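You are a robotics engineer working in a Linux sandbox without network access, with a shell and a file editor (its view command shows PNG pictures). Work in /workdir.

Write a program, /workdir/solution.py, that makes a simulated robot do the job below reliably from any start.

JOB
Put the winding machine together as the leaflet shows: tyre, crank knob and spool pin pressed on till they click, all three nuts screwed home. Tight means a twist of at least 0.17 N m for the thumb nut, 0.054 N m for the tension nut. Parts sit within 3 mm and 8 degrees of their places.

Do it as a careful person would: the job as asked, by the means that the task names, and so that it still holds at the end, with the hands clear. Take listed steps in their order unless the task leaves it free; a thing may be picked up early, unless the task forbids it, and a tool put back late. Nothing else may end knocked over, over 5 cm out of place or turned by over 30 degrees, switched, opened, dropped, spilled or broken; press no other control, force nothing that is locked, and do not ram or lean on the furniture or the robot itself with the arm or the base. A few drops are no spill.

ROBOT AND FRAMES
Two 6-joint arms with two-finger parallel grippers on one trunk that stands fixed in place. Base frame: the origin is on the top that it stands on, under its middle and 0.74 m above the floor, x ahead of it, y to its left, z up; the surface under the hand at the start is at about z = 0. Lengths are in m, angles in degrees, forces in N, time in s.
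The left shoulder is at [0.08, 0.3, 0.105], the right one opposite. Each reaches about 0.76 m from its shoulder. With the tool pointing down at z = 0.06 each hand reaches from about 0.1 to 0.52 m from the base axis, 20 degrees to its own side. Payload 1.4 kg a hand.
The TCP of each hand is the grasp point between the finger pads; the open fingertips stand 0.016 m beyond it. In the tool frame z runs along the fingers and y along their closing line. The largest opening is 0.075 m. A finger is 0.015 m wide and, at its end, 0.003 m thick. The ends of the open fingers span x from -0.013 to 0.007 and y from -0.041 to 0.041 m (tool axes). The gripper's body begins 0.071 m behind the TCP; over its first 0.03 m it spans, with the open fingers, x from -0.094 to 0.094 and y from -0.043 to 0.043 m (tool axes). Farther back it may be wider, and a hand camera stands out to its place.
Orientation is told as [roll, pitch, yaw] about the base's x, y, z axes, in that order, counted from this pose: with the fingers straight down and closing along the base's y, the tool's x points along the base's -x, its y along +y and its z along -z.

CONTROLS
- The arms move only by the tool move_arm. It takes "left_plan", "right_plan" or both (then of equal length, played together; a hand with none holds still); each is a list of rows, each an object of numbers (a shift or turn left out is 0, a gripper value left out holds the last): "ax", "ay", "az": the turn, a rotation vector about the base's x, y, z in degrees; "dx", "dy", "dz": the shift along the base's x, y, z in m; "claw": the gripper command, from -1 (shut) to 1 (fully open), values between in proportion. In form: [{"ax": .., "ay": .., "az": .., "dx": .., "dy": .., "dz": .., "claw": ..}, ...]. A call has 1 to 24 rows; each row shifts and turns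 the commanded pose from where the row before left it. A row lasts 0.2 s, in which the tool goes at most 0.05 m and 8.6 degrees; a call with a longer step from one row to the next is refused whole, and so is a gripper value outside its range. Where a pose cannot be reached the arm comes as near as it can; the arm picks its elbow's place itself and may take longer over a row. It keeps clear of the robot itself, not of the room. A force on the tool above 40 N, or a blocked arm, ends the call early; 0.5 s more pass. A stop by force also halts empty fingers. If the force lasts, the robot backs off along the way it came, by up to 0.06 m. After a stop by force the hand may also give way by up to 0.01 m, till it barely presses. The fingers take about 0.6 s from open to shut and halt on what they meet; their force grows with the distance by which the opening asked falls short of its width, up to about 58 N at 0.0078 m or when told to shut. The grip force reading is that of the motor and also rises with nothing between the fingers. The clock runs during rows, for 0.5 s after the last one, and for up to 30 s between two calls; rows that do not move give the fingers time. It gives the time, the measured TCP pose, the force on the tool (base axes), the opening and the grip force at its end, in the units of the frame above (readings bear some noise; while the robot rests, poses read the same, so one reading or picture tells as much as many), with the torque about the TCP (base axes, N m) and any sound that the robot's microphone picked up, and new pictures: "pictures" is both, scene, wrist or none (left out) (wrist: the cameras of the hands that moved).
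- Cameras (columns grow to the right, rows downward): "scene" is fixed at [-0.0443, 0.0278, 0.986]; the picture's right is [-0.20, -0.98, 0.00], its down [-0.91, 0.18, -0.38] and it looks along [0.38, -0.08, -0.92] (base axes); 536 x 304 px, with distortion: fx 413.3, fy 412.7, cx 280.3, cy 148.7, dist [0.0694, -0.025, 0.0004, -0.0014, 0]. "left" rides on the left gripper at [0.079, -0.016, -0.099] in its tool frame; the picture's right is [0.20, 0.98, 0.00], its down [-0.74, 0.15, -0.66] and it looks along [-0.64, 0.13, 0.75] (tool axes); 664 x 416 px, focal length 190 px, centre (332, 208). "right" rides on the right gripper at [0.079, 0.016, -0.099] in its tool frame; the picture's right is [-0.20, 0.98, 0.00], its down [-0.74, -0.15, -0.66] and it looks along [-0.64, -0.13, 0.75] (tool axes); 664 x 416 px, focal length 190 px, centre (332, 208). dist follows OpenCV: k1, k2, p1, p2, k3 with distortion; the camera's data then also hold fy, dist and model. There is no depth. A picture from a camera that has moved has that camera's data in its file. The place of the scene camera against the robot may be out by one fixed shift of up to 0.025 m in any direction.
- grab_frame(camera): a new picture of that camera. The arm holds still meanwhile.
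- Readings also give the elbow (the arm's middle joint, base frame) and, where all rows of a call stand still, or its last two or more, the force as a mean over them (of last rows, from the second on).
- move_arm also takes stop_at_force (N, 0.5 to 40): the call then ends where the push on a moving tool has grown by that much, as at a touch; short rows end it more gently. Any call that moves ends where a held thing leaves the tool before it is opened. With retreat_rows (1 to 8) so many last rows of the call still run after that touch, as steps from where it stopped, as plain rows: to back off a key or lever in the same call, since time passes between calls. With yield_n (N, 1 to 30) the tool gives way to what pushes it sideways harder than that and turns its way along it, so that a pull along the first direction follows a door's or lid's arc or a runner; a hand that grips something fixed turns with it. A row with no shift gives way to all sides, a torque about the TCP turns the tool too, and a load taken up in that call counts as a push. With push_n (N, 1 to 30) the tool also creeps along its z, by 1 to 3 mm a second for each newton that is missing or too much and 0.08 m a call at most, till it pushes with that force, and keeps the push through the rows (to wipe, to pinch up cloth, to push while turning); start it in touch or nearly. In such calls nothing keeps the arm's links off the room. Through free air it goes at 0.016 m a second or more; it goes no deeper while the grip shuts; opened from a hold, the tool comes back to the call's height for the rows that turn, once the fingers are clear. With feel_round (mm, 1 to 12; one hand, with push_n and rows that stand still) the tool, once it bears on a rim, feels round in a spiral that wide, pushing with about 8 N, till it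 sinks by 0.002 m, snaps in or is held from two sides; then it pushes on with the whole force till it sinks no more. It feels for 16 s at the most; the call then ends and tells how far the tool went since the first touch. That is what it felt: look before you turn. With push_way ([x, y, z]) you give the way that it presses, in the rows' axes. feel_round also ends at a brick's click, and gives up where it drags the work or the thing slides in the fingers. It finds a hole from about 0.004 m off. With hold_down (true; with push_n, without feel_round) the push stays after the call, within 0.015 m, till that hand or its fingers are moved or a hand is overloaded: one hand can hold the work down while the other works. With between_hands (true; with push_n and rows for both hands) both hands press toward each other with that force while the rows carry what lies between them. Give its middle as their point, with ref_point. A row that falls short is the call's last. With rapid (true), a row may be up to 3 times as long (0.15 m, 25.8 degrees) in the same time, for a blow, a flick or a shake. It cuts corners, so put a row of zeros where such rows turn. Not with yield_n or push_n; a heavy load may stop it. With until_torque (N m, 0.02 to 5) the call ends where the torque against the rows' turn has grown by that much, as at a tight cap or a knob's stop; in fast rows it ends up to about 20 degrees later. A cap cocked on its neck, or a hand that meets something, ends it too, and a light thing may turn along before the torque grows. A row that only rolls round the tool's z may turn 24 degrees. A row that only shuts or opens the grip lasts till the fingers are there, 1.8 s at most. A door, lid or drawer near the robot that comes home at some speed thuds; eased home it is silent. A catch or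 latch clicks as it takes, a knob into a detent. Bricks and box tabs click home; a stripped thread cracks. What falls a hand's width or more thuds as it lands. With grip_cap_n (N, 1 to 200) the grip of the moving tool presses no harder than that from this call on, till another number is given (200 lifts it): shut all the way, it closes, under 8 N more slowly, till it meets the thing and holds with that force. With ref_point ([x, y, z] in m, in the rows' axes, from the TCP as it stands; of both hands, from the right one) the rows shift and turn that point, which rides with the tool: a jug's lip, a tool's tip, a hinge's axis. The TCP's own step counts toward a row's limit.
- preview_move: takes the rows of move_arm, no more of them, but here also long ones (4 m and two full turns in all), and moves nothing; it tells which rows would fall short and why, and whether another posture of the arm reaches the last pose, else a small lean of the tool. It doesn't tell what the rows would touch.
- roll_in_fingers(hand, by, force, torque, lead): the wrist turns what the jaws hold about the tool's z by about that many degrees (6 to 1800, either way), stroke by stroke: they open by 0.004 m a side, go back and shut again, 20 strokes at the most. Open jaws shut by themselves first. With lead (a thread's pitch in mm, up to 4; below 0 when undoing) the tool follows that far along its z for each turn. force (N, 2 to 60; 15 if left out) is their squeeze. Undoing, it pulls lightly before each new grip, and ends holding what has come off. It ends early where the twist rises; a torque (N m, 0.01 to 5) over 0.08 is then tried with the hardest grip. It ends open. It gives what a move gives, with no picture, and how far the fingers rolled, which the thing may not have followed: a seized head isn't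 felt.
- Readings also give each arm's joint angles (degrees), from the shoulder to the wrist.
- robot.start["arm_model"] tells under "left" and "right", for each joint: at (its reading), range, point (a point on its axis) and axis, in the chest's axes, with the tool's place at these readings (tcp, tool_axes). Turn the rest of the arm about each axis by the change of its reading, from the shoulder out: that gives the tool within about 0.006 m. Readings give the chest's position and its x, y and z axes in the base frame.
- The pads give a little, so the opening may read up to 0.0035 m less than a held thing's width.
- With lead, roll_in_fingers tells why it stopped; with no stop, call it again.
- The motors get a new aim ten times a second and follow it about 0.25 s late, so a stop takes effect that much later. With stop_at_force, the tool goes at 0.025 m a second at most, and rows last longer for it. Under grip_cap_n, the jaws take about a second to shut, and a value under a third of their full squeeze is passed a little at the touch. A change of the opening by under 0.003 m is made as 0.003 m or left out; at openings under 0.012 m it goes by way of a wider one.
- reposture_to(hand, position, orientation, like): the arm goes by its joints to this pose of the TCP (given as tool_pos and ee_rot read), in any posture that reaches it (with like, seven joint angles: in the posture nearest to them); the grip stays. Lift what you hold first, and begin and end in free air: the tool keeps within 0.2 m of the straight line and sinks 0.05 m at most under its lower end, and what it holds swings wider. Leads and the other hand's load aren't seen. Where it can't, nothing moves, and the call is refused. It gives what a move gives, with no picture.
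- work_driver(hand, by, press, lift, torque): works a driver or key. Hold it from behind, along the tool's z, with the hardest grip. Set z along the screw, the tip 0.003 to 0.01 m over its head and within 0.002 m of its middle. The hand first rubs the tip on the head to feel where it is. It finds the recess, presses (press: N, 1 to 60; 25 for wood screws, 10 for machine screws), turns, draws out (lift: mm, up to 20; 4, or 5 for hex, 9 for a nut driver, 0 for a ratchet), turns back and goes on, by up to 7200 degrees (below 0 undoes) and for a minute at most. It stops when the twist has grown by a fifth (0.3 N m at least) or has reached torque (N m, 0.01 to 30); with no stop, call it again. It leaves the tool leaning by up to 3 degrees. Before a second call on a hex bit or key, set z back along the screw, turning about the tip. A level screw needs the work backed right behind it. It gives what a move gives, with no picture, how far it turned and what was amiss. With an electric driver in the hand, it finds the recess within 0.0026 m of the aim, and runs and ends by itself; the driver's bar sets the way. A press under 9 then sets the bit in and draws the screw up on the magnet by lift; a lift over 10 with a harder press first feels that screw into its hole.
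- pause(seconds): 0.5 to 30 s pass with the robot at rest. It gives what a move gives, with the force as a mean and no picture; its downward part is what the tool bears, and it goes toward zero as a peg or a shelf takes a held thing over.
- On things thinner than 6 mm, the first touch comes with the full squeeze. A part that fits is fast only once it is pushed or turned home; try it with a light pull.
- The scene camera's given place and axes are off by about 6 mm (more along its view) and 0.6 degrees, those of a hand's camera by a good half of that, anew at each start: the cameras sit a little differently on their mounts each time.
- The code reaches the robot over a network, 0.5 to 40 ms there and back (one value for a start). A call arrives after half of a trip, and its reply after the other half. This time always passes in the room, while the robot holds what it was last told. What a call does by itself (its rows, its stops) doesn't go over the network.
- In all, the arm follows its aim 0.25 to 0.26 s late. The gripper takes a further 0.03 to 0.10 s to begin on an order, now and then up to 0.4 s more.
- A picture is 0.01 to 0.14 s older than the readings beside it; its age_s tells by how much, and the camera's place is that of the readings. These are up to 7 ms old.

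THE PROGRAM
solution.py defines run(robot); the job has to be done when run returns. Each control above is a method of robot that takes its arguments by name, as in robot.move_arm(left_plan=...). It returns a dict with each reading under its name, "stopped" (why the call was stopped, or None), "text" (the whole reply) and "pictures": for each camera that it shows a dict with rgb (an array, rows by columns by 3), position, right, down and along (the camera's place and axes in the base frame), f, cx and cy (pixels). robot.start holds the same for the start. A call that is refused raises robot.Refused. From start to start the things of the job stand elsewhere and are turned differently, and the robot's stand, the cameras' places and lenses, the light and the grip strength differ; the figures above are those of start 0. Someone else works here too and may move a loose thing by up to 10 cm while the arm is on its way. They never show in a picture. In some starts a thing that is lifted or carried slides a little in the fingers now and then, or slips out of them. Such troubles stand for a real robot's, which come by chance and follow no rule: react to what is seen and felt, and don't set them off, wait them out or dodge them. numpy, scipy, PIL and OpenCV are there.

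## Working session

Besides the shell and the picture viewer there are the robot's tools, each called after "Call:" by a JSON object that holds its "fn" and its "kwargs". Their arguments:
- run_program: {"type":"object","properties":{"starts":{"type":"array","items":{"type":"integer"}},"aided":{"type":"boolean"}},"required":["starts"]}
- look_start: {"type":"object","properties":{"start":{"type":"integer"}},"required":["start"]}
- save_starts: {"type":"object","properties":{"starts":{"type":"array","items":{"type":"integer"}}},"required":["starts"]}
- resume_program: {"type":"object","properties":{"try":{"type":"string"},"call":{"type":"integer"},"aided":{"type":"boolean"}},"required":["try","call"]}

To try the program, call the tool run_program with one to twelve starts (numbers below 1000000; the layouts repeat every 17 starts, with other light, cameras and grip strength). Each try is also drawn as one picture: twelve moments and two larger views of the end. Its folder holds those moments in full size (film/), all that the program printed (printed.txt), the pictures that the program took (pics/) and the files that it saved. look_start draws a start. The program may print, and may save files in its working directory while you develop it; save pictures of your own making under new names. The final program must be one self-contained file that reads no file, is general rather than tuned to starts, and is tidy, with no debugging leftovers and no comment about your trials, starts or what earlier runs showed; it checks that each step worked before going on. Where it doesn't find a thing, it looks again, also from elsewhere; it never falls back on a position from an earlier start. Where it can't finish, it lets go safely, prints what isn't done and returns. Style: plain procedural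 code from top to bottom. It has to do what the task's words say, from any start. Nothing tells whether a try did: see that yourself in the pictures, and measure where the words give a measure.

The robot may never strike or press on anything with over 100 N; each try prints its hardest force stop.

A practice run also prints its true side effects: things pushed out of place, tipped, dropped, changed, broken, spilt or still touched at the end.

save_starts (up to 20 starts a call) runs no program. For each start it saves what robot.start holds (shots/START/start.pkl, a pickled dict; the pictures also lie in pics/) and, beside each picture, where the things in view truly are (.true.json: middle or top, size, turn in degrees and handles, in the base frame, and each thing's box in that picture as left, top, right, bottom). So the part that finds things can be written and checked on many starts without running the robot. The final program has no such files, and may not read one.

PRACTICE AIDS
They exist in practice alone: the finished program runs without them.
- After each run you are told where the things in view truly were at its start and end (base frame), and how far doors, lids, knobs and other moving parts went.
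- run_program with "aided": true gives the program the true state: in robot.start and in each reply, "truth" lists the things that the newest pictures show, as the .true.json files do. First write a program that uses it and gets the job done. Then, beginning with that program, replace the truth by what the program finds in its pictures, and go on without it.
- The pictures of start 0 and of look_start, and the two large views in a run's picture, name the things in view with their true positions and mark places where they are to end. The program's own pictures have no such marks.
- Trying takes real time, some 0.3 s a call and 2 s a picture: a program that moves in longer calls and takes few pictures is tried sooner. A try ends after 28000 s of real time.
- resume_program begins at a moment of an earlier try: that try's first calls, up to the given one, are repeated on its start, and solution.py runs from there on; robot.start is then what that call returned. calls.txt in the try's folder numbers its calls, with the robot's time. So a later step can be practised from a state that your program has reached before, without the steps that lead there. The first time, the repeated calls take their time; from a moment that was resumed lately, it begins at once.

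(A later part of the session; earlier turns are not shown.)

View /workdir/tmp/m0.png

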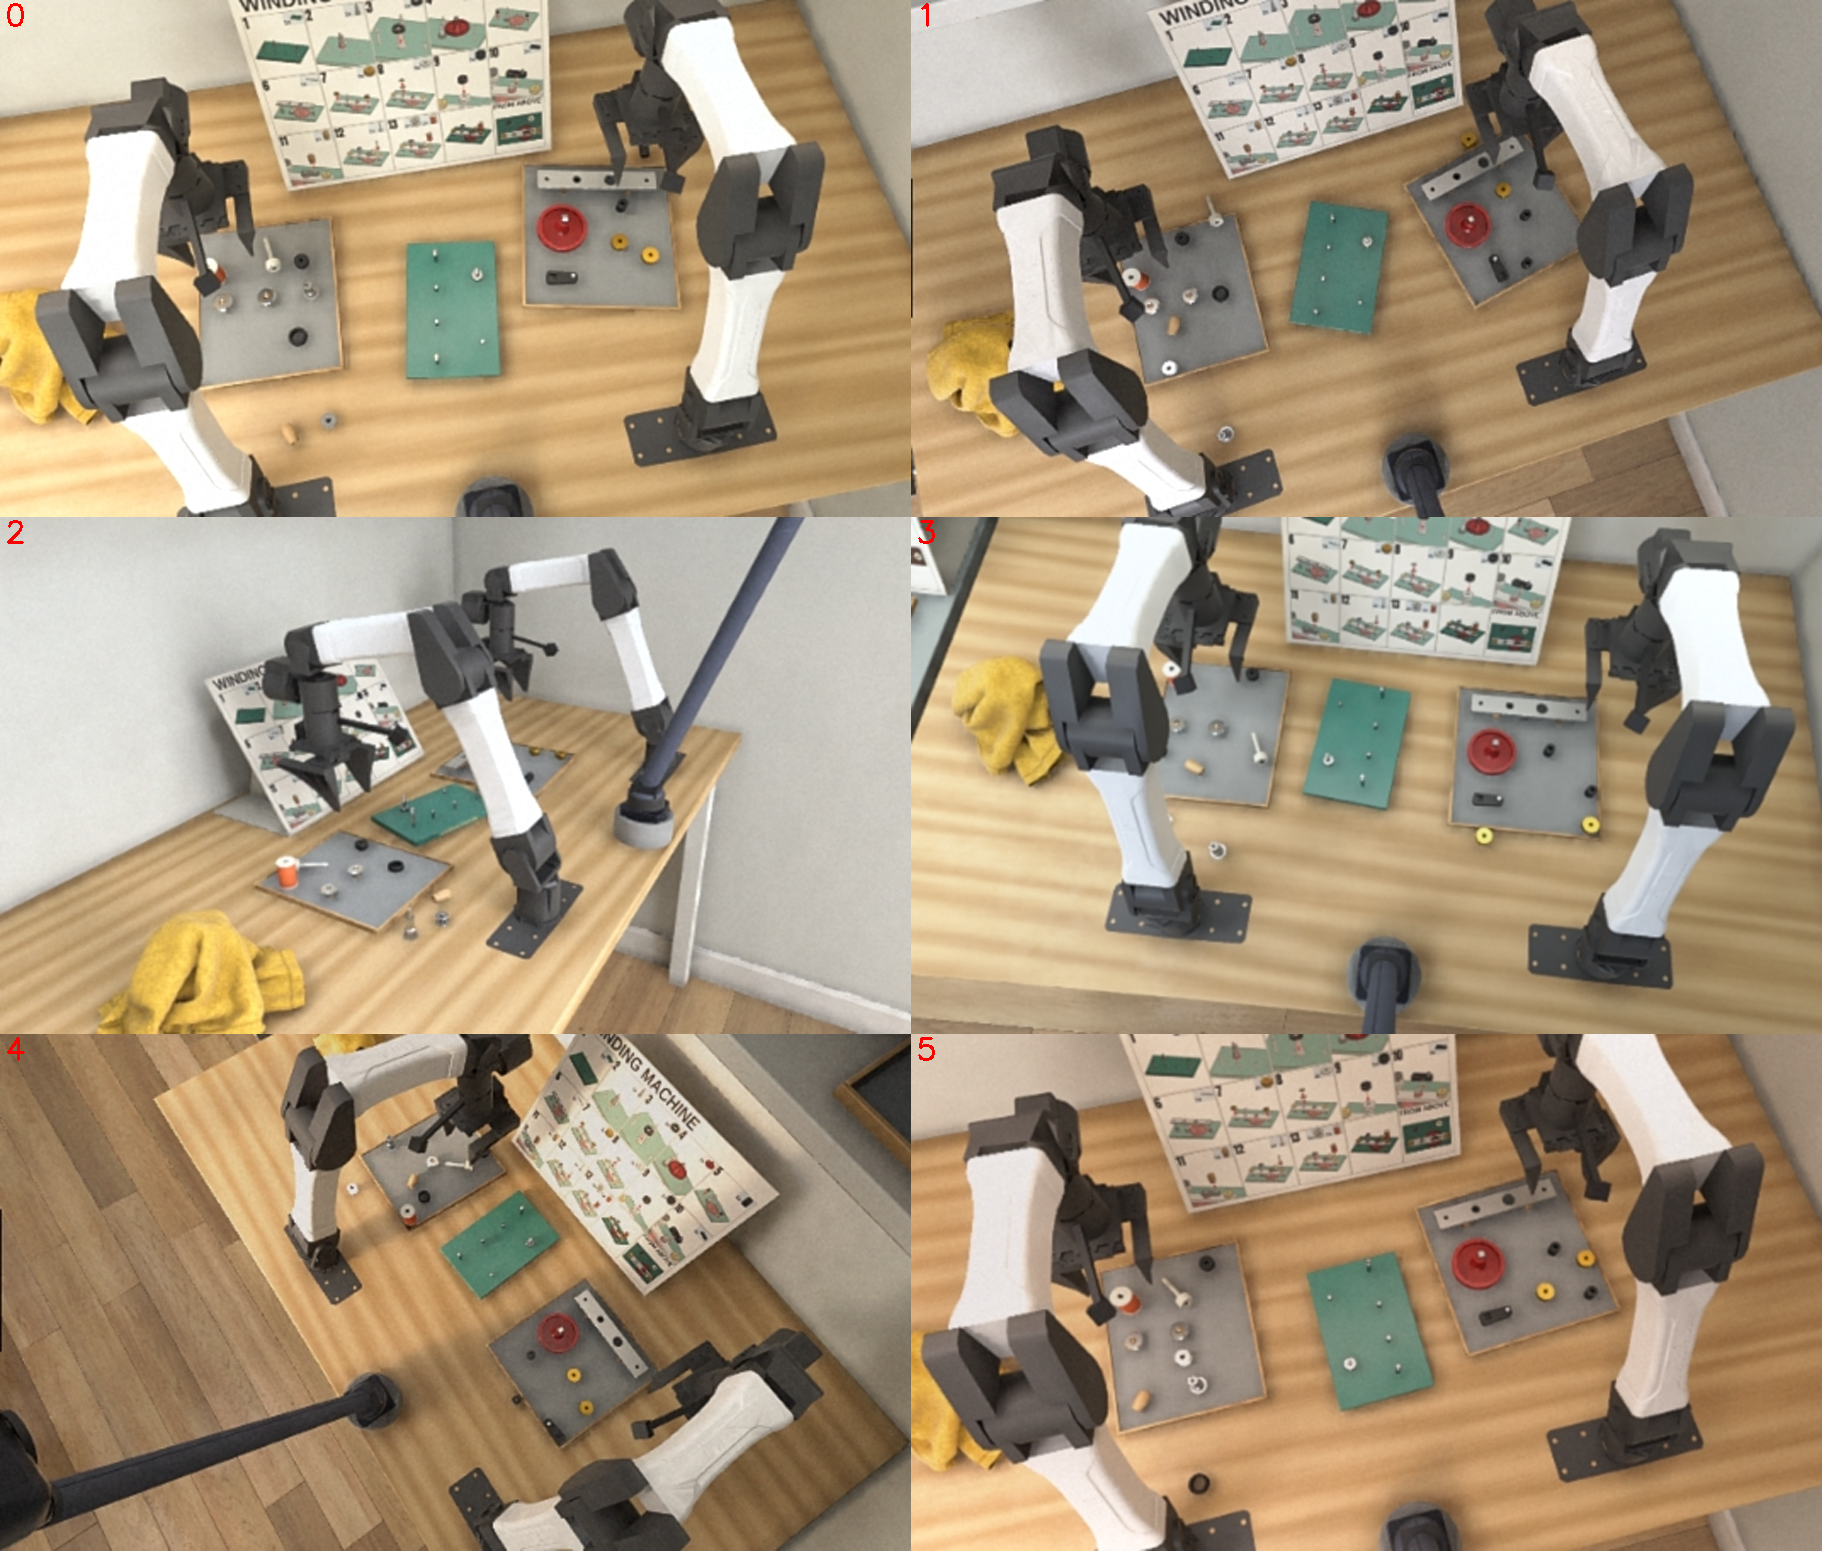

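View /workdir/tmp/m1.png

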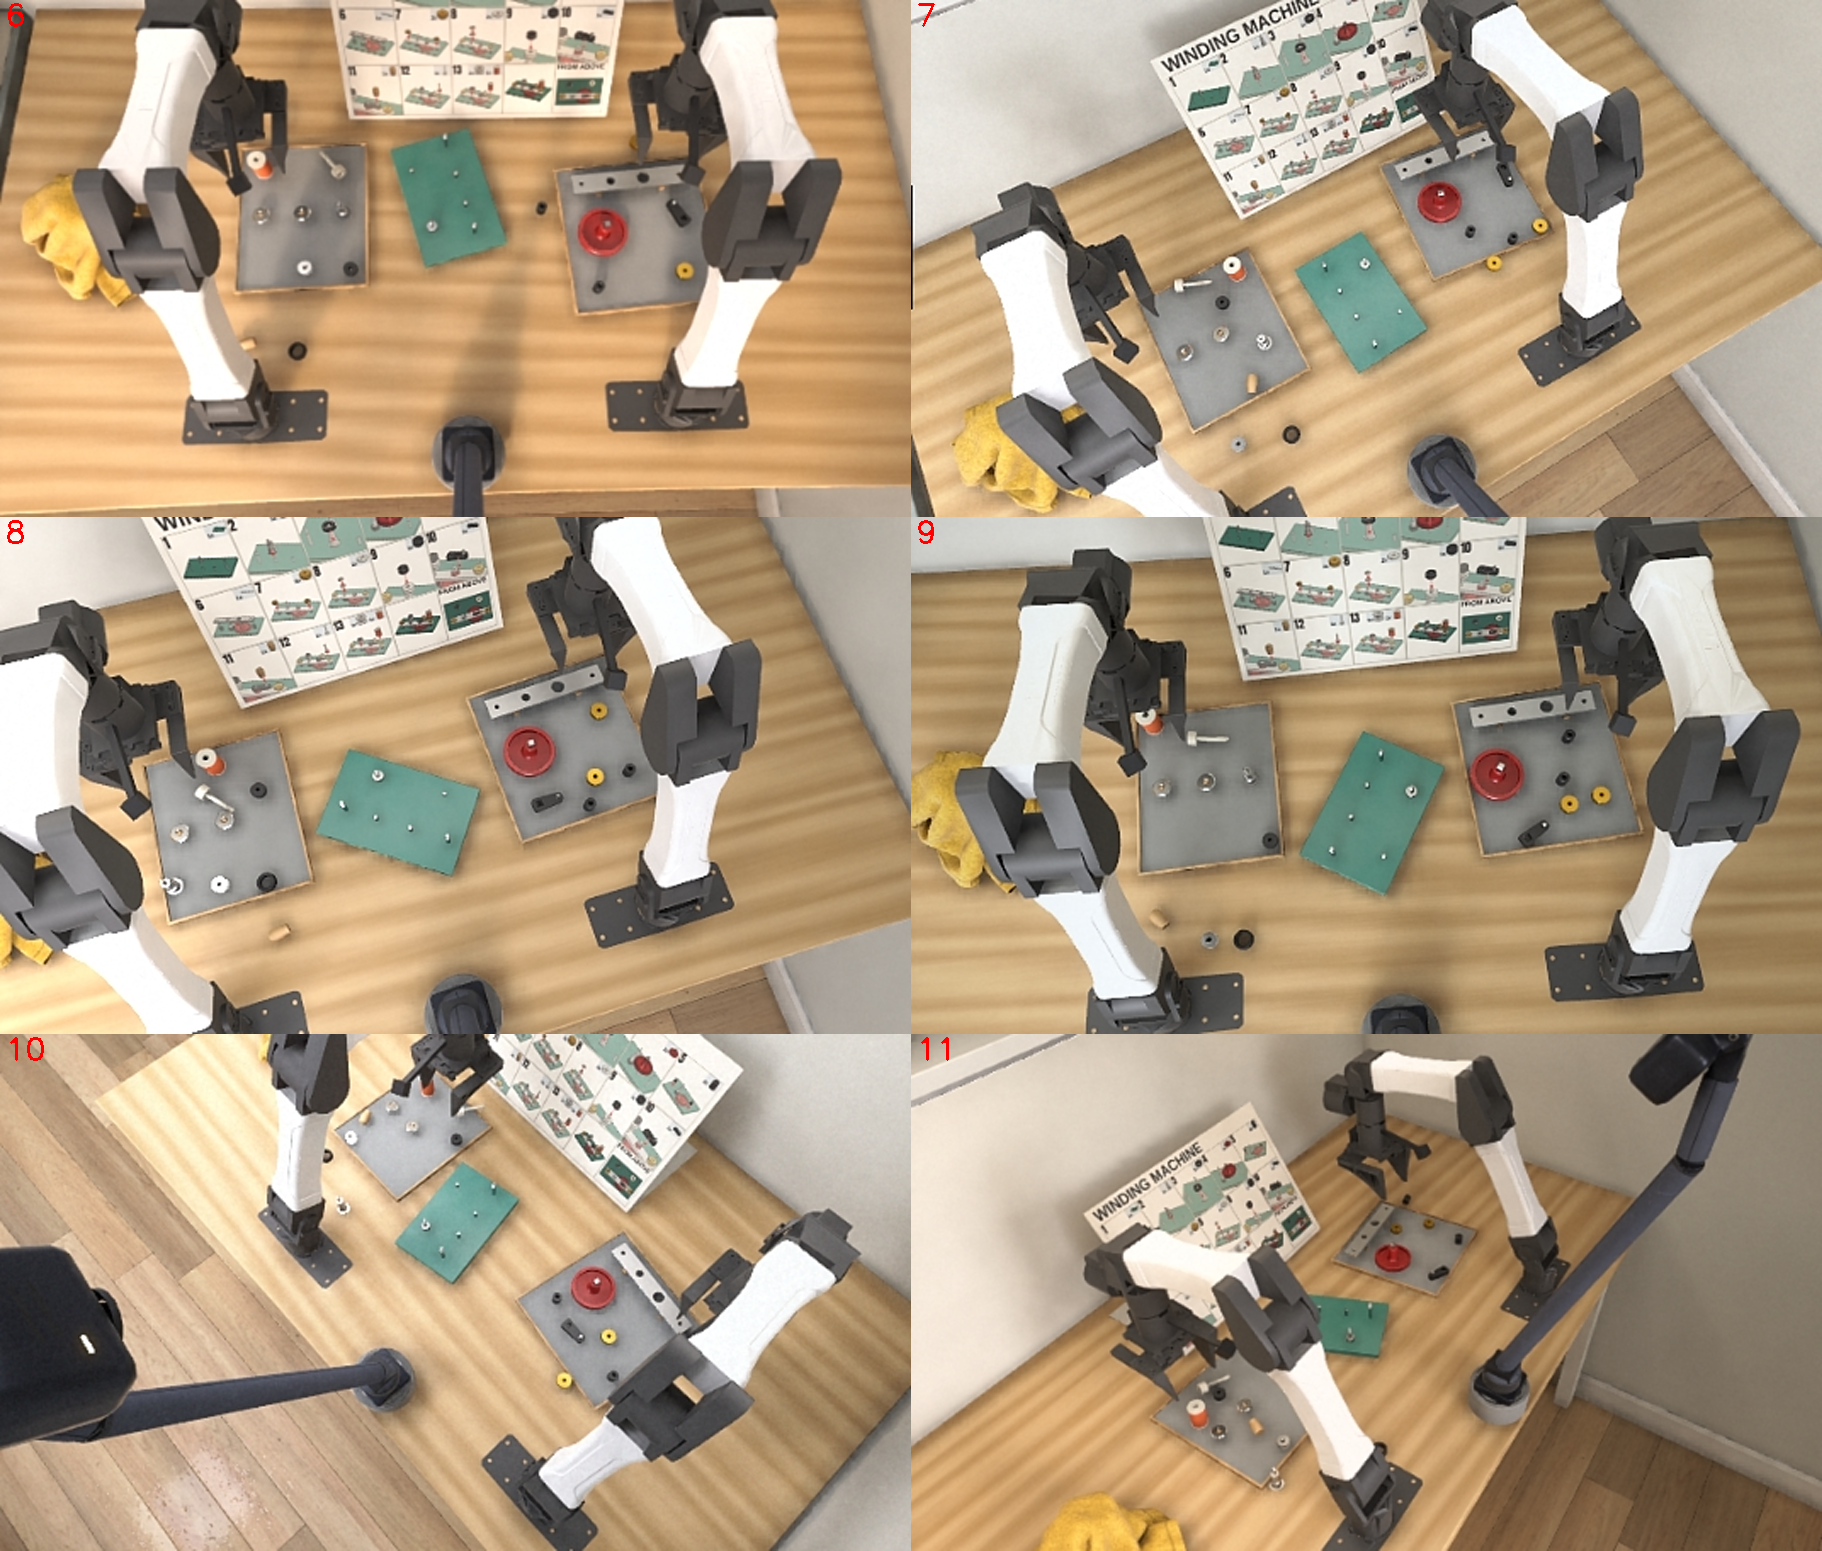

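View /workdir/tmp/m2.png

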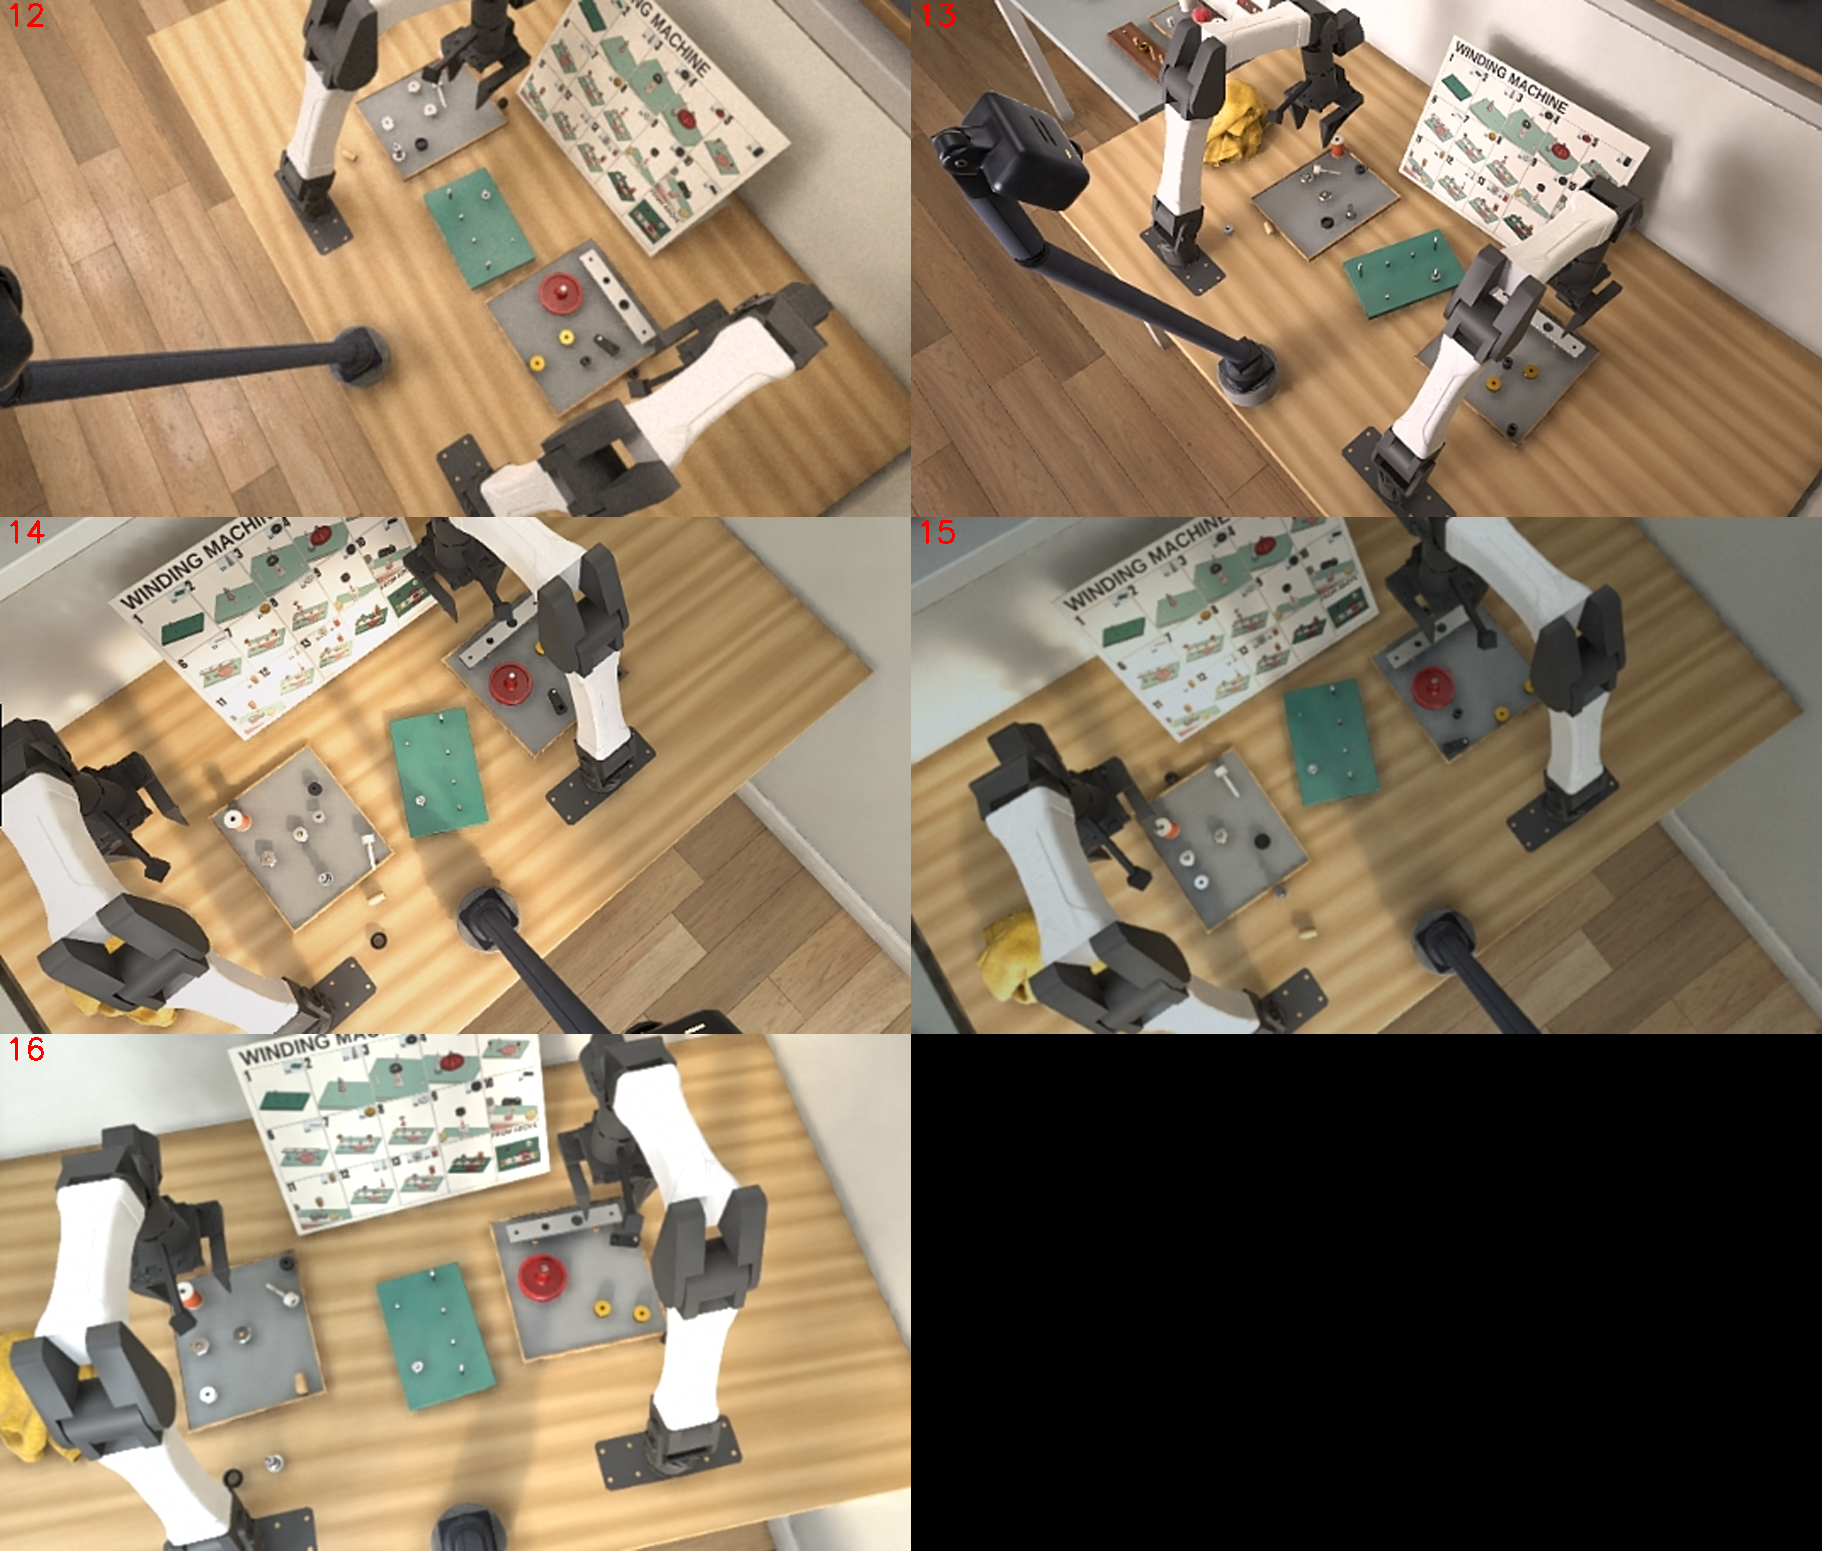

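```bash
cd /workdir; cat > tmp/a.py <<'E'
import pickle, numpy as np, cv2
d=pickle.load(open('shots/0/start.pkl','rb'))
p=d['pictures']['scene']
def ray(p,u,v):
    return p['along']+p['right']*(u-p['cx'])/p['f']+p['down']*(v-p['cy'])/p['f']
for u,v in [(170,112),(324,88)]:
    r=ray(p,u,v); print(p['position']-r*p['position'][2]/r[2])
import json
for s in range(17):
    d=pickle.load(open(f'shots/{s}/start.pkl','rb'))
    print(s,[ (c,p['rgb'].shape[:2],p['f'],p['cx'],p['cy'],p.get('dist')) for c,p in d['pictures'].items() if c!='scene'], d['pictures']['scene']['rgb'].shape[:2], d['pictures']['scene']['f'], d['left_tool_pos'], d['right_tool_pos'])
E
python3 tmp/a.py
cat > solution.py <<'E'
import numpy as np, pickle, time, os
from scipy.spatial.transform import Rotation as Rot
R0=np.diag([-1.,1,-1])
def pose(r,h):
    return np.array(r[h+'_tool_pos']), Rot.from_euler('xyz',r[h+'_ee_rot'],degrees=True).as_matrix()@R0
def run(robot):
    r=robot.start
    print(os.getcwd())
    cmd={h:pose(r,h) for h in('left','right')}
    def go(h,p,rpy,claw=None,**kw):
        R=Rot.from_euler('xyz',rpy,degrees=True).as_matrix()@R0
        dp=np.array(p)-cmd[h][0]; rv=Rot.from_matrix(R@cmd[h][1].T).as_rotvec(degrees=True)
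        n=int(max(1,np.ceil(np.linalg.norm(dp)/0.03),np.ceil(np.linalg.norm(rv)/7)))
        row=dict(zip(('dx','dy','dz','ax','ay','az'),map(float,list(dp/n)+list(rv/n))))
        if claw is not None: row['claw']=claw
        t=time.time()
        r=robot.move_arm(**{h+'_plan':[row]*n},**kw)
        cmd[h]=(np.array(p),R)
        print('GO',h,p,rpy,'->',r[h+'_tool_pos'],r[h+'_ee_rot'],r['stopped'],r['time'],time.time()-t)
        return r
    r=go('left',[0.36,0.2,0.2],[0,-10,0]); print(r['text']); print(r.keys())
    print(robot.preview_move(left_plan=[dict(dx=0.1,dy=-0.2)]))
    for y in (0.16,0.08,0.0,-0.08):
        for x,z,pt in ((0.44,0.06,-10),(0.50,0.17,-10)):
            go('left',[x,y,z+0.03],[0,pt,0],claw=1)
            r=robot.grab_frame(camera='left')
    print(r['text']); print(r.keys())
E
```

```text
[0.52074019 0.21669522 0.        ]
[ 0.51201141 -0.20604586  0.        ]
0 [('right', (416, 664), 190.5, 332.0, 208.0, None), ('left', (416, 664), 190.5, 332.0, 208.0, None)] (304, 536) 413.3 [0.3932, 0.2967, 0.1096] [0.399, -0.2966, 0.1172]
1 [('right', (416, 664), 190.5, 332.0, 208.0, None), ('left', (416, 664), 190.5, 332.0, 208.0, None)] (304, 536) 367.0 [0.3975, 0.2964, 0.11] [0.3973, -0.2968, 0.1182]
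2 [('right', (416, 664), 190.5, 332.0, 208.0, None), ('left', (416, 664), 190.5, 332.0, 208.0, None)] (304, 536) 413.3 [0.3969, 0.2963, 0.1146] [0.3956, -0.2971, 0.123]
3 [('right', (416, 664), 190.5, 332.0, 208.0, None), ('left', (416, 664), 190.5, 332.0, 208.0, None)] (304, 536) 387.4 [0.3973, 0.2967, 0.1095] [0.3973, -0.2964, 0.1178]
4 [('right', (416, 664), 190.5, 332.0, 208.0, None), ('left', (416, 664), 190.5, 332.0, 208.0, None)] (304, 536) 298.0 [0.3929, 0.2967, 0.1105] [0.398, -0.2967, 0.1179]
5 [('right', (416, 664), 190.5, 332.0, 208.0, None), ('left', (416, 664), 190.5, 332.0, 208.0, None)] (304, 536) 404.4 [0.3975, 0.2968, 0.1085] [0.399, -0.2965, 0.1169]
6 [('right', (416, 664), 190.5, 332.0, 208.0, None), ('left', (416, 664), 190.5, 332.0, 208.0, None)] (304, 536) 389.2 [0.3976, 0.2959, 0.1069] [0.3976, -0.2963, 0.1181]
7 [('right', (416, 664), 190.5, 332.0, 208.0, None), ('left', (416, 664), 190.5, 332.0, 208.0, None)] (304, 536) 366.7 [0.3977, 0.2965, 0.1106] [0.397, -0.2966, 0.1193]
8 [('right', (416, 664), 190.5, 332.0, 208.0, None), ('left', (416, 664), 190.5, 332.0, 208.0, None)] (304, 536) 413.1 [0.3979, 0.2964, 0.1021] [0.397, -0.2967, 0.1186]
9 [('right', (416, 664), 190.5, 332.0, 208.0, None), ('left', (416, 664), 190.5, 332.0, 208.0, None)] (304, 536) 413.3 [0.398, 0.2966, 0.1095] [0.3975, -0.2963, 0.1177]
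10 [('right', (416, 664), 190.5, 332.0, 208.0, None), ('left', (416, 664), 190.5, 332.0, 208.0, None)] (304, 536) 338.3 [0.3972, 0.2969, 0.1095] [0.3977, -0.2964, 0.118]
11 [('right', (416, 664), 190.5, 332.0, 208.0, None), ('left', (416, 664), 190.5, 332.0, 208.0, None)] (304, 536) 413.3 [0.3974, 0.2964, 0.1069] [0.3989, -0.2965, 0.1172]
12 [('right', (416, 664), 190.5, 332.0, 208.0, None), ('left', (416, 664), 190.5, 332.0, 208.0, None)] (304, 536) 325.1 [0.3973, 0.2999, 0.1092] [0.3949, -0.2972, 0.1211]
13 [('right', (416, 664), 190.5, 332.0, 208.0, None), ('left', (416, 664), 190.5, 332.0, 208.0, None)] (304, 536) 413.3 [0.3927, 0.2966, 0.1074] [0.399, -0.2965, 0.1165]
14 [('right', (416, 664), 190.5, 332.0, 208.0, None), ('left', (416, 664), 190.5, 332.0, 208.0, None)] (304, 536) 367.8 [0.3978, 0.2966, 0.1097] [0.3975, -0.2968, 0.1184]
15 [('right', (416, 664), 190.5, 332.0, 208.0, None), ('left', (416, 664), 190.5, 332.0, 208.0, None)] (304, 536) 353.2 [0.3965, 0.2969, 0.1094] [0.3971, -0.2967, 0.1183]
16 [('right', (416, 664), 190.5, 332.0, 208.0, None), ('left', (416, 664), 190.5, 332.0, 208.0, None)] (304, 536) 413.3 [0.3959, 0.2968, 0.1096] [0.3974, -0.2966, 0.1176]
```

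Call:
{"fn": "run_program", "kwargs": {"starts": [0], "aided": true}}

```text
start 0: the program ran to its end; ended at 13 s after 18 calls; force stops 0; side effects: none; picture: runs/003_start0/film.png
truly, at the start (base frame, m): winding machine base middle [0.291, 0.002, 0.027], turned 171.0 degrees; winder spindle middle [0.354, 0.2, 0.029], turned -93.0 degrees; drive wheel middle [0.383, -0.184, 0.029], turned -102.0 degrees; spacer middle [0.492, -0.346, 0.008], turned 81.0 degrees; spacer middle [0.401, -0.282, 0.016], turned -31.0 degrees; bearing bar middle [0.449, -0.255, 0.017], turned -102.0 degrees; crank arm middle [0.305, -0.165, 0.016], turned -102.0 degrees; steel bobbin middle [0.165, 0.195, 0.006], turned -102.0 degrees; tension disc middle [0.36, 0.324, 0.016], turned -93.0 degrees; tension disc middle [0.357, 0.262, 0.016], turned -93.0 degrees; winder spool middle [0.404, 0.332, 0.028], turned 17.0 degrees; rubber tyre middle [0.29, 0.225, 0.011], turned -76.0 degrees; thumb nut middle [0.313, -0.301, 0.013], turned 9.0 degrees; thumb nut middle [0.342, -0.263, 0.013], turned 164.0 degrees; crank knob middle [0.159, 0.249, 0.008], turned 117.0 degrees; tension nut middle [0.403, 0.208, 0.013], turned -9.0 degrees
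truly, at the end (base frame, m): winding machine base middle [0.291, 0.002, 0.027], turned 171.0 degrees; winder spindle middle [0.354, 0.2, 0.029], turned -93.0 degrees; drive wheel middle [0.383, -0.184, 0.029], turned -102.0 degrees; spacer middle [0.492, -0.346, 0.008], turned 81.0 degrees; spacer middle [0.401, -0.282, 0.016], turned -31.0 degrees; bearing bar middle [0.449, -0.255, 0.017], turned -102.0 degrees; crank arm middle [0.305, -0.165, 0.016], turned -102.0 degrees; steel bobbin middle [0.165, 0.195, 0.006], turned -102.0 degrees; tension disc middle [0.36, 0.324, 0.016], turned -93.0 degrees; tension disc middle [0.357, 0.262, 0.016], turned -93.0 degrees; winder spool middle [0.404, 0.332, 0.028], turned 17.0 degrees; rubber tyre middle [0.29, 0.225, 0.011], turned -76.0 degrees; thumb nut middle [0.313, -0.301, 0.013], turned 9.0 degrees; thumb nut middle [0.342, -0.263, 0.013], turned 164.0 degrees; tension nut middle [0.403, 0.208, 0.013], turned -9.0 degrees; spool pin middle [0.425, 0.252, 0.013], turned 11.0 degrees
': [0.182, 0.03, 0.008], 'yaw': -102.0, 'tilt': 0, 'foot_top_z': [0.013, 0.021]}, {'name': 'crank arm', 'centre': [0.305, -0.165, 0.016], 'size': [0.045, 0.019, 0.019], 'yaw': -102.0, 'tilt': 0, 'foot_top_z': [0.006, 0.025]}, {'name': 'steel bobbin', 'centre': [0.165, 0.195, 0.006], 'size': [0.02, 0.02, 0.012], 'yaw': -102.0, 'tilt': 0, 'foot_top_z': [0.0, 0.012]}, {'name': 'tension disc', 'centre': [0.36, 0.324, 0.016], 'size': [0.026, 0.026, 0.006], 'yaw': -93.0, 'tilt': 0, 'foot_top_z': [0.013, 0.019]}, {'name': 'tension disc', 'centre': [0.357, 0.262, 0.016], 'size': [0.026, 0.026, 0.006], 'yaw': -93.0, 'tilt': 0, 'foot_top_z': [0.013, 0.019]}, {'name': 'winder spool', 'centre': [0.404, 0.332, 0.028], 'size': [0.028, 0.027, 0.043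], 'yaw': 17.0, 'tilt': 0, 'foot_top_z': [0.006, 0.049]}, {'name': 'rubber tyre', 'centre': [0.29, 0.225, 0.011], 'size': [0.026, 0.026, 0.01], 'yaw': -76.0, 'tilt': 0, 'foot_top_z': [0.006, 0.016]}, {'name': 'thumb nut', 'centre': [0.313, -0.301, 0.013], 'size': [0.025, 0.025, 0.014], 'yaw': 9.0, 'tilt': 0, 'foot_top_z': [0.006, 0.02]}, {'name': 'thumb nut', 'centre': [0.342, -0.263, 0.013], 'size': [0.025, 0.025, 0.014], 'yaw': 164.0, 'tilt': 0, 'foot_top_z': [0.006, 0.02]}, {'name': 'crank knob', 'centre': [0.159, 0.249, 0.008], 'size': [0.017, 0.017, 0.028], 'yaw': 117.0, 'tilt': 89, 'foot_top_z': [-0.002, 0.018]}, {'name': 'tension nut', 'centre': [0.403, 0.208, 0.013], 'size': [0.022, 0.022, 0.014], 'yaw': -9.0, 'tilt': 0, 'foot_top_z': [0.006, 0.02]}], 'pictures': {}}
GO left [0.44, 0.16, 0.09] [0, -10, 0] -> [0.438, 0.1609, 0.0901] [-0.1, -9.5, -0.3] None 3.2 1.385880470275879
GO left [0.5, 0.16, 0.2] [0, -10, 0] -> [0.4696, 0.1596, 0.1488] [-0.3, -10.4, -0.1] None 4.4 1.0327675342559814
GO left [0.44, 0.08, 0.09] [0, -10, 0] -> [0.4111, 0.0806, 0.0376] [-0.5, -10.3, -0.3] None 6.0 1.4116382598876953
GO left [0.5, 0.08, 0.2] [0, -10, 0] -> [0.4596, 0.0792, 0.129] [-0.7, -11.3, 0.1] None 7.6 2.188631296157837
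GO left [0.44, 0.0, 0.09] [0, -10, 0] -> [0.4068, 0.0003, 0.0254] [-1.3, -12.5, 0.2] None 9.2 1.9230329990386963
GO left [0.5, 0.0, 0.2] [0, -10, 0] -> [0.4347, 0.0026, 0.0832] [0.8, -9.5, -0.2] None 10.6 1.2952568531036377
GO left [0.44, -0.08, 0.09] [0, -10, 0] -> [0.3994, -0.0511, 0.0168] [1.8, -14.1, -0.4] None 12.2 1.8557987213134766
GO left [0.5, -0.08, 0.2] [0, -10, 0] -> [0.4047, -0.071, 0.021] [1.1, -10.1, -0.6] None 13.4 1.5008063316345215
taken
dict_keys(['stopped', 'text', 'taken', 'truth', 'pictures'])
```

```bash
cd /workdir; ls runs/003_start0 runs/003_start0/*/; cut -c1-700 runs/003_start0/printed.txt; cat runs/003_start0/calls.txt | cut -c1-300
```

```text
runs/003_start0:
calls.txt
film
film.png
pics
printed.txt
solution.py

runs/003_start0/film/:
00_0s.png
01_0s.png
02_6s.png
03_6s.png
04_6s.png
05_6s.png
06_12s.png
07_12s.png
08_12s.png
09_12s.png
10_13s.png
11_13s.png

runs/003_start0/pics/:
000_left.json
000_left.png
000_right.json
000_right.png
000_scene.json
000_scene.png
004_left.json
004_left.png
006_left.json
006_left.png
009_left.json
009_left.png
011_left.json
011_left.png
013_left.json
013_left.png
015_left.json
015_left.png
018_left.json
018_left.png
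020_left.json
020_left.png
/workdir/runs/003_start0
GO left [0.36, 0.2, 0.2] [0, -10, 0] -> [0.3616, 0.2002, 0.197] [-0.4, -9.4, -0.1] None 1.6 1.3348593711853027
time: 1.6
left_tool_pos: [0.3616, 0.2002, 0.197]
left_ee_rot: [-0.4, -9.4, -0.1]
left_force: [5.1, -0.7, 2.8]
left_ft_torque: [-0.01, 0.02, -0.08]
left_width: 0.0751
left_gripper_force: 0.2
left_joint angles: [17.3, 13.6, 0.0, 71.8, 85.6, 92.4, 16.9]
left_elbow: [0.138, 0.2761, 0.3619]
right_tool_pos: [0.3991, -0.2964, 0.1171]
right_ee_rot: [0.3, 1.6, 0.1]
right_force: [0.8, 0.6, 1.0]
right_ft_torque: [0.0, 0.01, 0.03]
right_width: 0.0751
right_gripper_force: 0.0
right_joint angles: [0.4, 26.6, 0.0, 73.7, 81.3, 89.7, 0.3]
right_elbow: [0.1981, -0.2989, 0.3412]
left joints allow a turn about the tool's z of: [140.0, -100.0]
chest position: [0.0001, 0.0001, 0.105]
chest axes: [[1.0, 0.0, 0.0], [0.0, 1.0, 0.0], [0.0, 0.0, 1.0]]
dict_keys(['stopped', 'text', 'time', 'left_tool_pos', 'left_ee_rot', 'left_force', 'left_ft_torque', 'left_width', 'left_gripper_force', 'left_joint angles', 'left_elbow', 'right_tool_pos', 'right_ee_rot', 'right_force', 'right_ft_torque', 'right_width', 'right_gripper_force', 'right_joint angles', 'right_elbow', "left joints allow a turn about the tool's z of", 'chest position', 'chest axes', 'truth', 'pictures'])
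{'stopped': None, 'text': 'left hand would fall short: row 1 (row 1: joint 4 at its end (1 is at the shoulder); short by 0.18 m and 0.0 degrees; no clear posture reaches the last pose from here; it does with the tool turned by [0.0, -30.0, 0.0] degrees about the base axes)', 'left hand would fall short': 'row 1 (row 1: joint 4 at its end (1 is at the shoulder); short by 0.18 m and 0.0 degrees; no clear posture reaches the last pose from here; it does with the tool turned by [0.0, -30.0, 0.0] degrees about the base axes)', 'truth': [{'name': 'winding machine base', 'centre': [0.291, 0.002, 0.027], 'size': [0.204, 0.132, 0.053], 'yaw': 171.0, 'tilt': 0, 'foot_top_z': [0.0, 0.053]}, {'name': 'w
GO left [0.44, 0.16, 0.09] [0, -10, 0] -> [0.438, 0.1609, 0.0901] [-0.1, -9.5, -0.3] None 3.2 1.385880470275879
GO left [0.5, 0.16, 0.2] [0, -10, 0] -> [0.4696, 0.1596, 0.1488] [-0.3, -10.4, -0.1] None 4.4 1.0327675342559814
GO left [0.44, 0.08, 0.09] [0, -10, 0] -> [0.4111, 0.0806, 0.0376] [-0.5, -10.3, -0.3] None 6.0 1.4116382598876953
GO left [0.5, 0.08, 0.2] [0, -10, 0] -> [0.4596, 0.0792, 0.129] [-0.7, -11.3, 0.1] None 7.6 2.188631296157837
GO left [0.44, 0.0, 0.09] [0, -10, 0] -> [0.4068, 0.0003, 0.0254] [-1.3, -12.5, 0.2] None 9.2 1.9230329990386963
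GO left [0.5, 0.0, 0.2] [0, -10, 0] -> [0.4347, 0.0026, 0.0832] [0.8, -9.5, -0.2] None 10.6 1.2952568531036377
GO left [0.44, -0.08, 0.09] [0, -10, 0] -> [0.3994, -0.0511, 0.0168] [1.8, -14.1, -0.4] None 12.2 1.8557987213134766
GO left [0.5, -0.08, 0.2] [0, -10, 0] -> [0.4047, -0.071, 0.021] [1.1, -10.1, -0.6] None 13.4 1.5008063316345215
taken
dict_keys(['stopped', 'text', 'taken', 'truth', 'pictures'])
1 1.6 s move_arm
2 1.6 s preview_move
3 3.2 s move_arm
4 3.2 s grab_frame
5 4.4 s move_arm
6 4.4 s grab_frame
7 6.0 s move_arm
8 6.0 s grab_frame
9 7.6 s move_arm
10 7.6 s grab_frame
11 9.2 s move_arm
12 9.2 s grab_frame
13 10.6 s move_arm
14 10.6 s grab_frame
15 12.2 s move_arm
16 12.2 s grab_frame
17 13.4 s move_arm
18 13.4 s grab_frame
```

View /workdir/runs/003_start0/film.png

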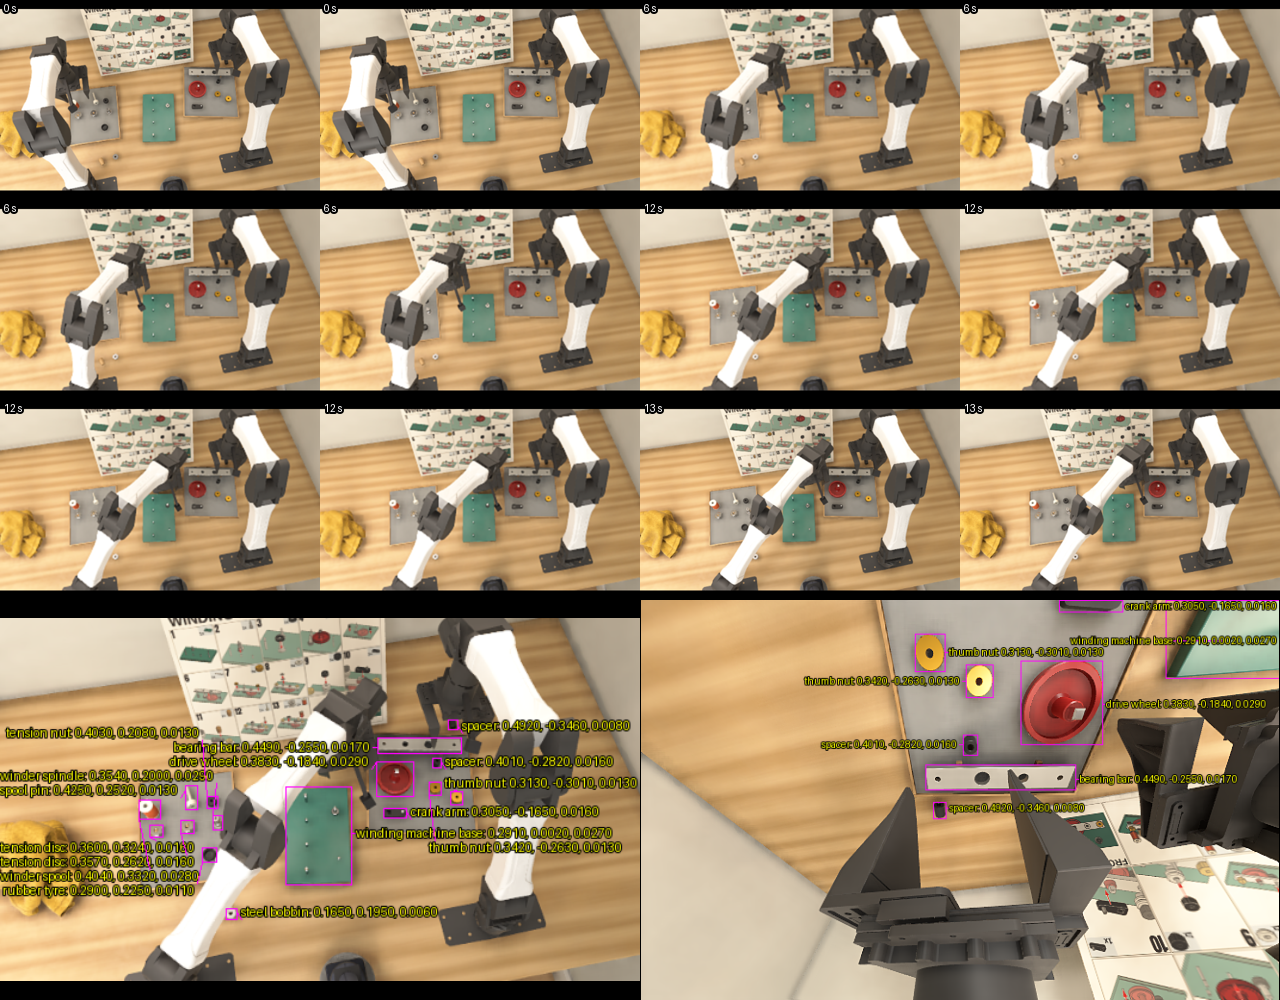

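```bash
cd /workdir
mkdir -p dev; cat > dev/kin.py <<'E'
import numpy as np
from scipy.spatial.transform import Rotation as Rot
R0=np.diag([-1.,1,-1])
J=[0,1,3,4,5,6]
def rodr(a,t):
    K=np.array([[0,-a[2],a[1]],[a[2],0,-a[0]],[-a[1],a[0],0]])
    return np.eye(3)+np.sin(t)*K+(1-np.cos(t))*K@K
class Arm:
    def __init__(s,start,h):
        m=start['arm_model'][h]
        s.at=np.radians(np.array(m['at'])[J]); s.rng=np.radians(np.array(m['range'])[J])
        s.pt=np.array(m['point'])[J]+start['chest position']; s.ax=np.array(m['axis'])[J]
        s.ax/=np.linalg.norm(s.ax,axis=1)[:,None]
        s.tcp=np.array(m['tcp'])+start['chest position']; s.R=Rot.from_matrix(np.array(m['tool_axes']).T).as_matrix()
    def fk(s,q,full=False):
        R=np.eye(3);t=np.zeros(3);P=[];A=[]
        for i in range(6):
            P.append(R@s.pt[i]+t);A.append(R@s.ax[i])
            Ri=rodr(s.ax[i],q[i]-s.at[i]); t=t+R@(s.pt[i]-Ri@s.pt[i]); R=R@Ri
        p=R@s.tcp+t
        if full: return p,R@s.R,np.array(P),np.array(A)
        return p,R@s.R
    def ik(s,p,R,q0=None):
        q=s.at.copy() if q0 is None else np.array(q0,float)
        for it in range(60):
            pp,RR,P,A=s.fk(q,True)
            e=np.r_[p-pp,0.3*Rot.from_matrix(R@RR.T).as_rotvec()]
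            if np.linalg.norm(e)<1e-5: break
            Jm=np.vstack([np.cross(A,pp-P).T,0.3*A.T])
            dq=np.linalg.solve(Jm.T@Jm+1e-5*np.eye(6),Jm.T@e)
            q+=dq*min(1,0.4/np.abs(dq).max())
        return q,np.linalg.norm(e),np.degrees(np.minimum(q-s.rng[:,0],s.rng[:,1]-q).min())
def rpy(r,p,y): return Rot.from_euler('xyz',[r,p,y],degrees=True).as_matrix()@R0
E
cat > tmp/a.py <<'E'
import sys;sys.path.insert(0,'dev')
from kin import *
import pickle
d=pickle.load(open('shots/0/start.pkl','rb'))
a=Arm(d,'left')
print(a.fk(np.radians([17.3, 13.6, 71.8, 85.6, 92.4, 16.9])))
np.set_printoptions(precision=1,suppress=True,linewidth=200)
rs=np.arange(0.04,0.62,0.03)
print('r from base axis',(rs*100))
for pitch in (0,-10,-30):
  print('pitch',pitch)
  for z in (0.01,0.03,0.05,0.08,0.1,0.12,0.15,0.18,0.22):
    row=[]
    for r in rs:
        q,e,m=a.ik(np.array([0.06+r,0.3,z]),rpy(0,pitch,0))
        row.append('%4.0f'%m if e<1e-3 else '   x')
    print('z%.2f'%z,''.join(row))
E
python3 tmp/a.py
```

```text
(array([0.36158091, 0.20012129, 0.19675802]), array([[-0.98682791,  0.00409562,  0.1617217 ],
       [ 0.0030737 ,  0.9999737 , -0.00656871],
       [-0.16174435, -0.0059851 , -0.98681454]]))
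r from base axis [ 4.  7. 10. 13. 16. 19. 22. 25. 28. 31. 34. 37. 40. 43. 46. 49. 52. 55. 58. 61.]
pitch 0
z0.01   17  20  25  30  35  40  40  39  37  35  32  28  23  17   7   x   x   x   x   x
z0.03   16  23  28  32  34  35  35  34  33  31  28  24  19  13   1   x   x   x   x   x
z0.05   12  18  23  26  28  30  30  29  28  26  24  20  15   8   x   x   x   x   x   x
z0.08    5  11  15  19  21  22  23  23  22  20  17  13   8   0   x   x   x   x   x   x
z0.10    1   6  11  14  16  18  18  18  17  15  13   9   3  -7   x   x   x   x   x   x
z0.12   -3   2   6   9  12  13  14  14  13  11   8   4  -2   x   x   x   x   x   x   x
z0.15   -8  -4  -0   3   5   6   7   7   6   4   1  -4 -14   x   x   x   x   x   x   x
z0.18  -14 -10  -6  -4  -2  -0   0  -0  -1  -4  -7 -14   x   x   x   x   x   x   x   x
z0.22  -21 -18 -15 -12 -11 -10  -9 -10 -12 -15 -22   x   x   x   x   x   x   x   x   x
pitch -10
z0.01   15  17  20  23  28  33  39  46  48  47  45  42  39  35  29  21   x   x   x   x
z0.03   13  21  24  27  32  37  42  44  43  42  41  38  35  31  25  16   x   x   x   x
z0.05   10  18  25  30  34  37  38  39  39  38  36  34  31  26  21  10   x   x   x   x
z0.08    5  12  18  23  26  29  31  32  32  31  30  27  24  20  13   x   x   x   x   x
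z0.10    2   8  14  18  22  25  26  27  27  27  25  23  20  15   7   x   x   x   x   x
z0.12   -1   4  10  14  17  20  22  23  23  22  21  18  15  10  -1   x   x   x   x   x
z0.15   -6  -1   4   8  11  13  15  16  16  15  14  11   7  -0   x   x   x   x   x   x
z0.18  -11  -6  -2   2   5   7   8   9   9   8   6   3  -2   x   x   x   x   x   x   x
z0.22  -18 -13 -10  -7  -4  -2  -1  -0  -1  -2  -5 -10   x   x   x   x   x   x   x   x
pitch -30
z0.01   -6   5  11  12  14  18  22  27  32  39  45  52  60  67  64  61  56  51  42   x
z0.03   -1   8  16  17  19  22  25  30  36  41  48  55  62  63  60  57  52  47  37   x
z0.05    3  11  21  21  23  26  29  34  39  45  51  58  61  59  56  53  48  42  31   x
z0.08    3  12  21  28  30  32  36  40  45  50  55  55  54  52  50  47  42  35   x   x
z0.10    2  10  18  25  32  37  40  44  48  50  51  50  50  48  46  42  37  29   x   x
z0.12    1   8  15  22  28  33  38  41  44  45  46  46  45  44  41  37  32  22   x   x
z0.15   -2   5  11  17  23  27  31  35  37  38  39  39  38  37  34  30  23   x   x   x
z0.18   -5   1   7  12  17  22  25  28  30  32  32  32  31  29  26  21   x   x   x   x
z0.22  -10  -4   1   6  10  14  17  20  21  23  23  23  21  19  14   x   x   x   x   x
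```

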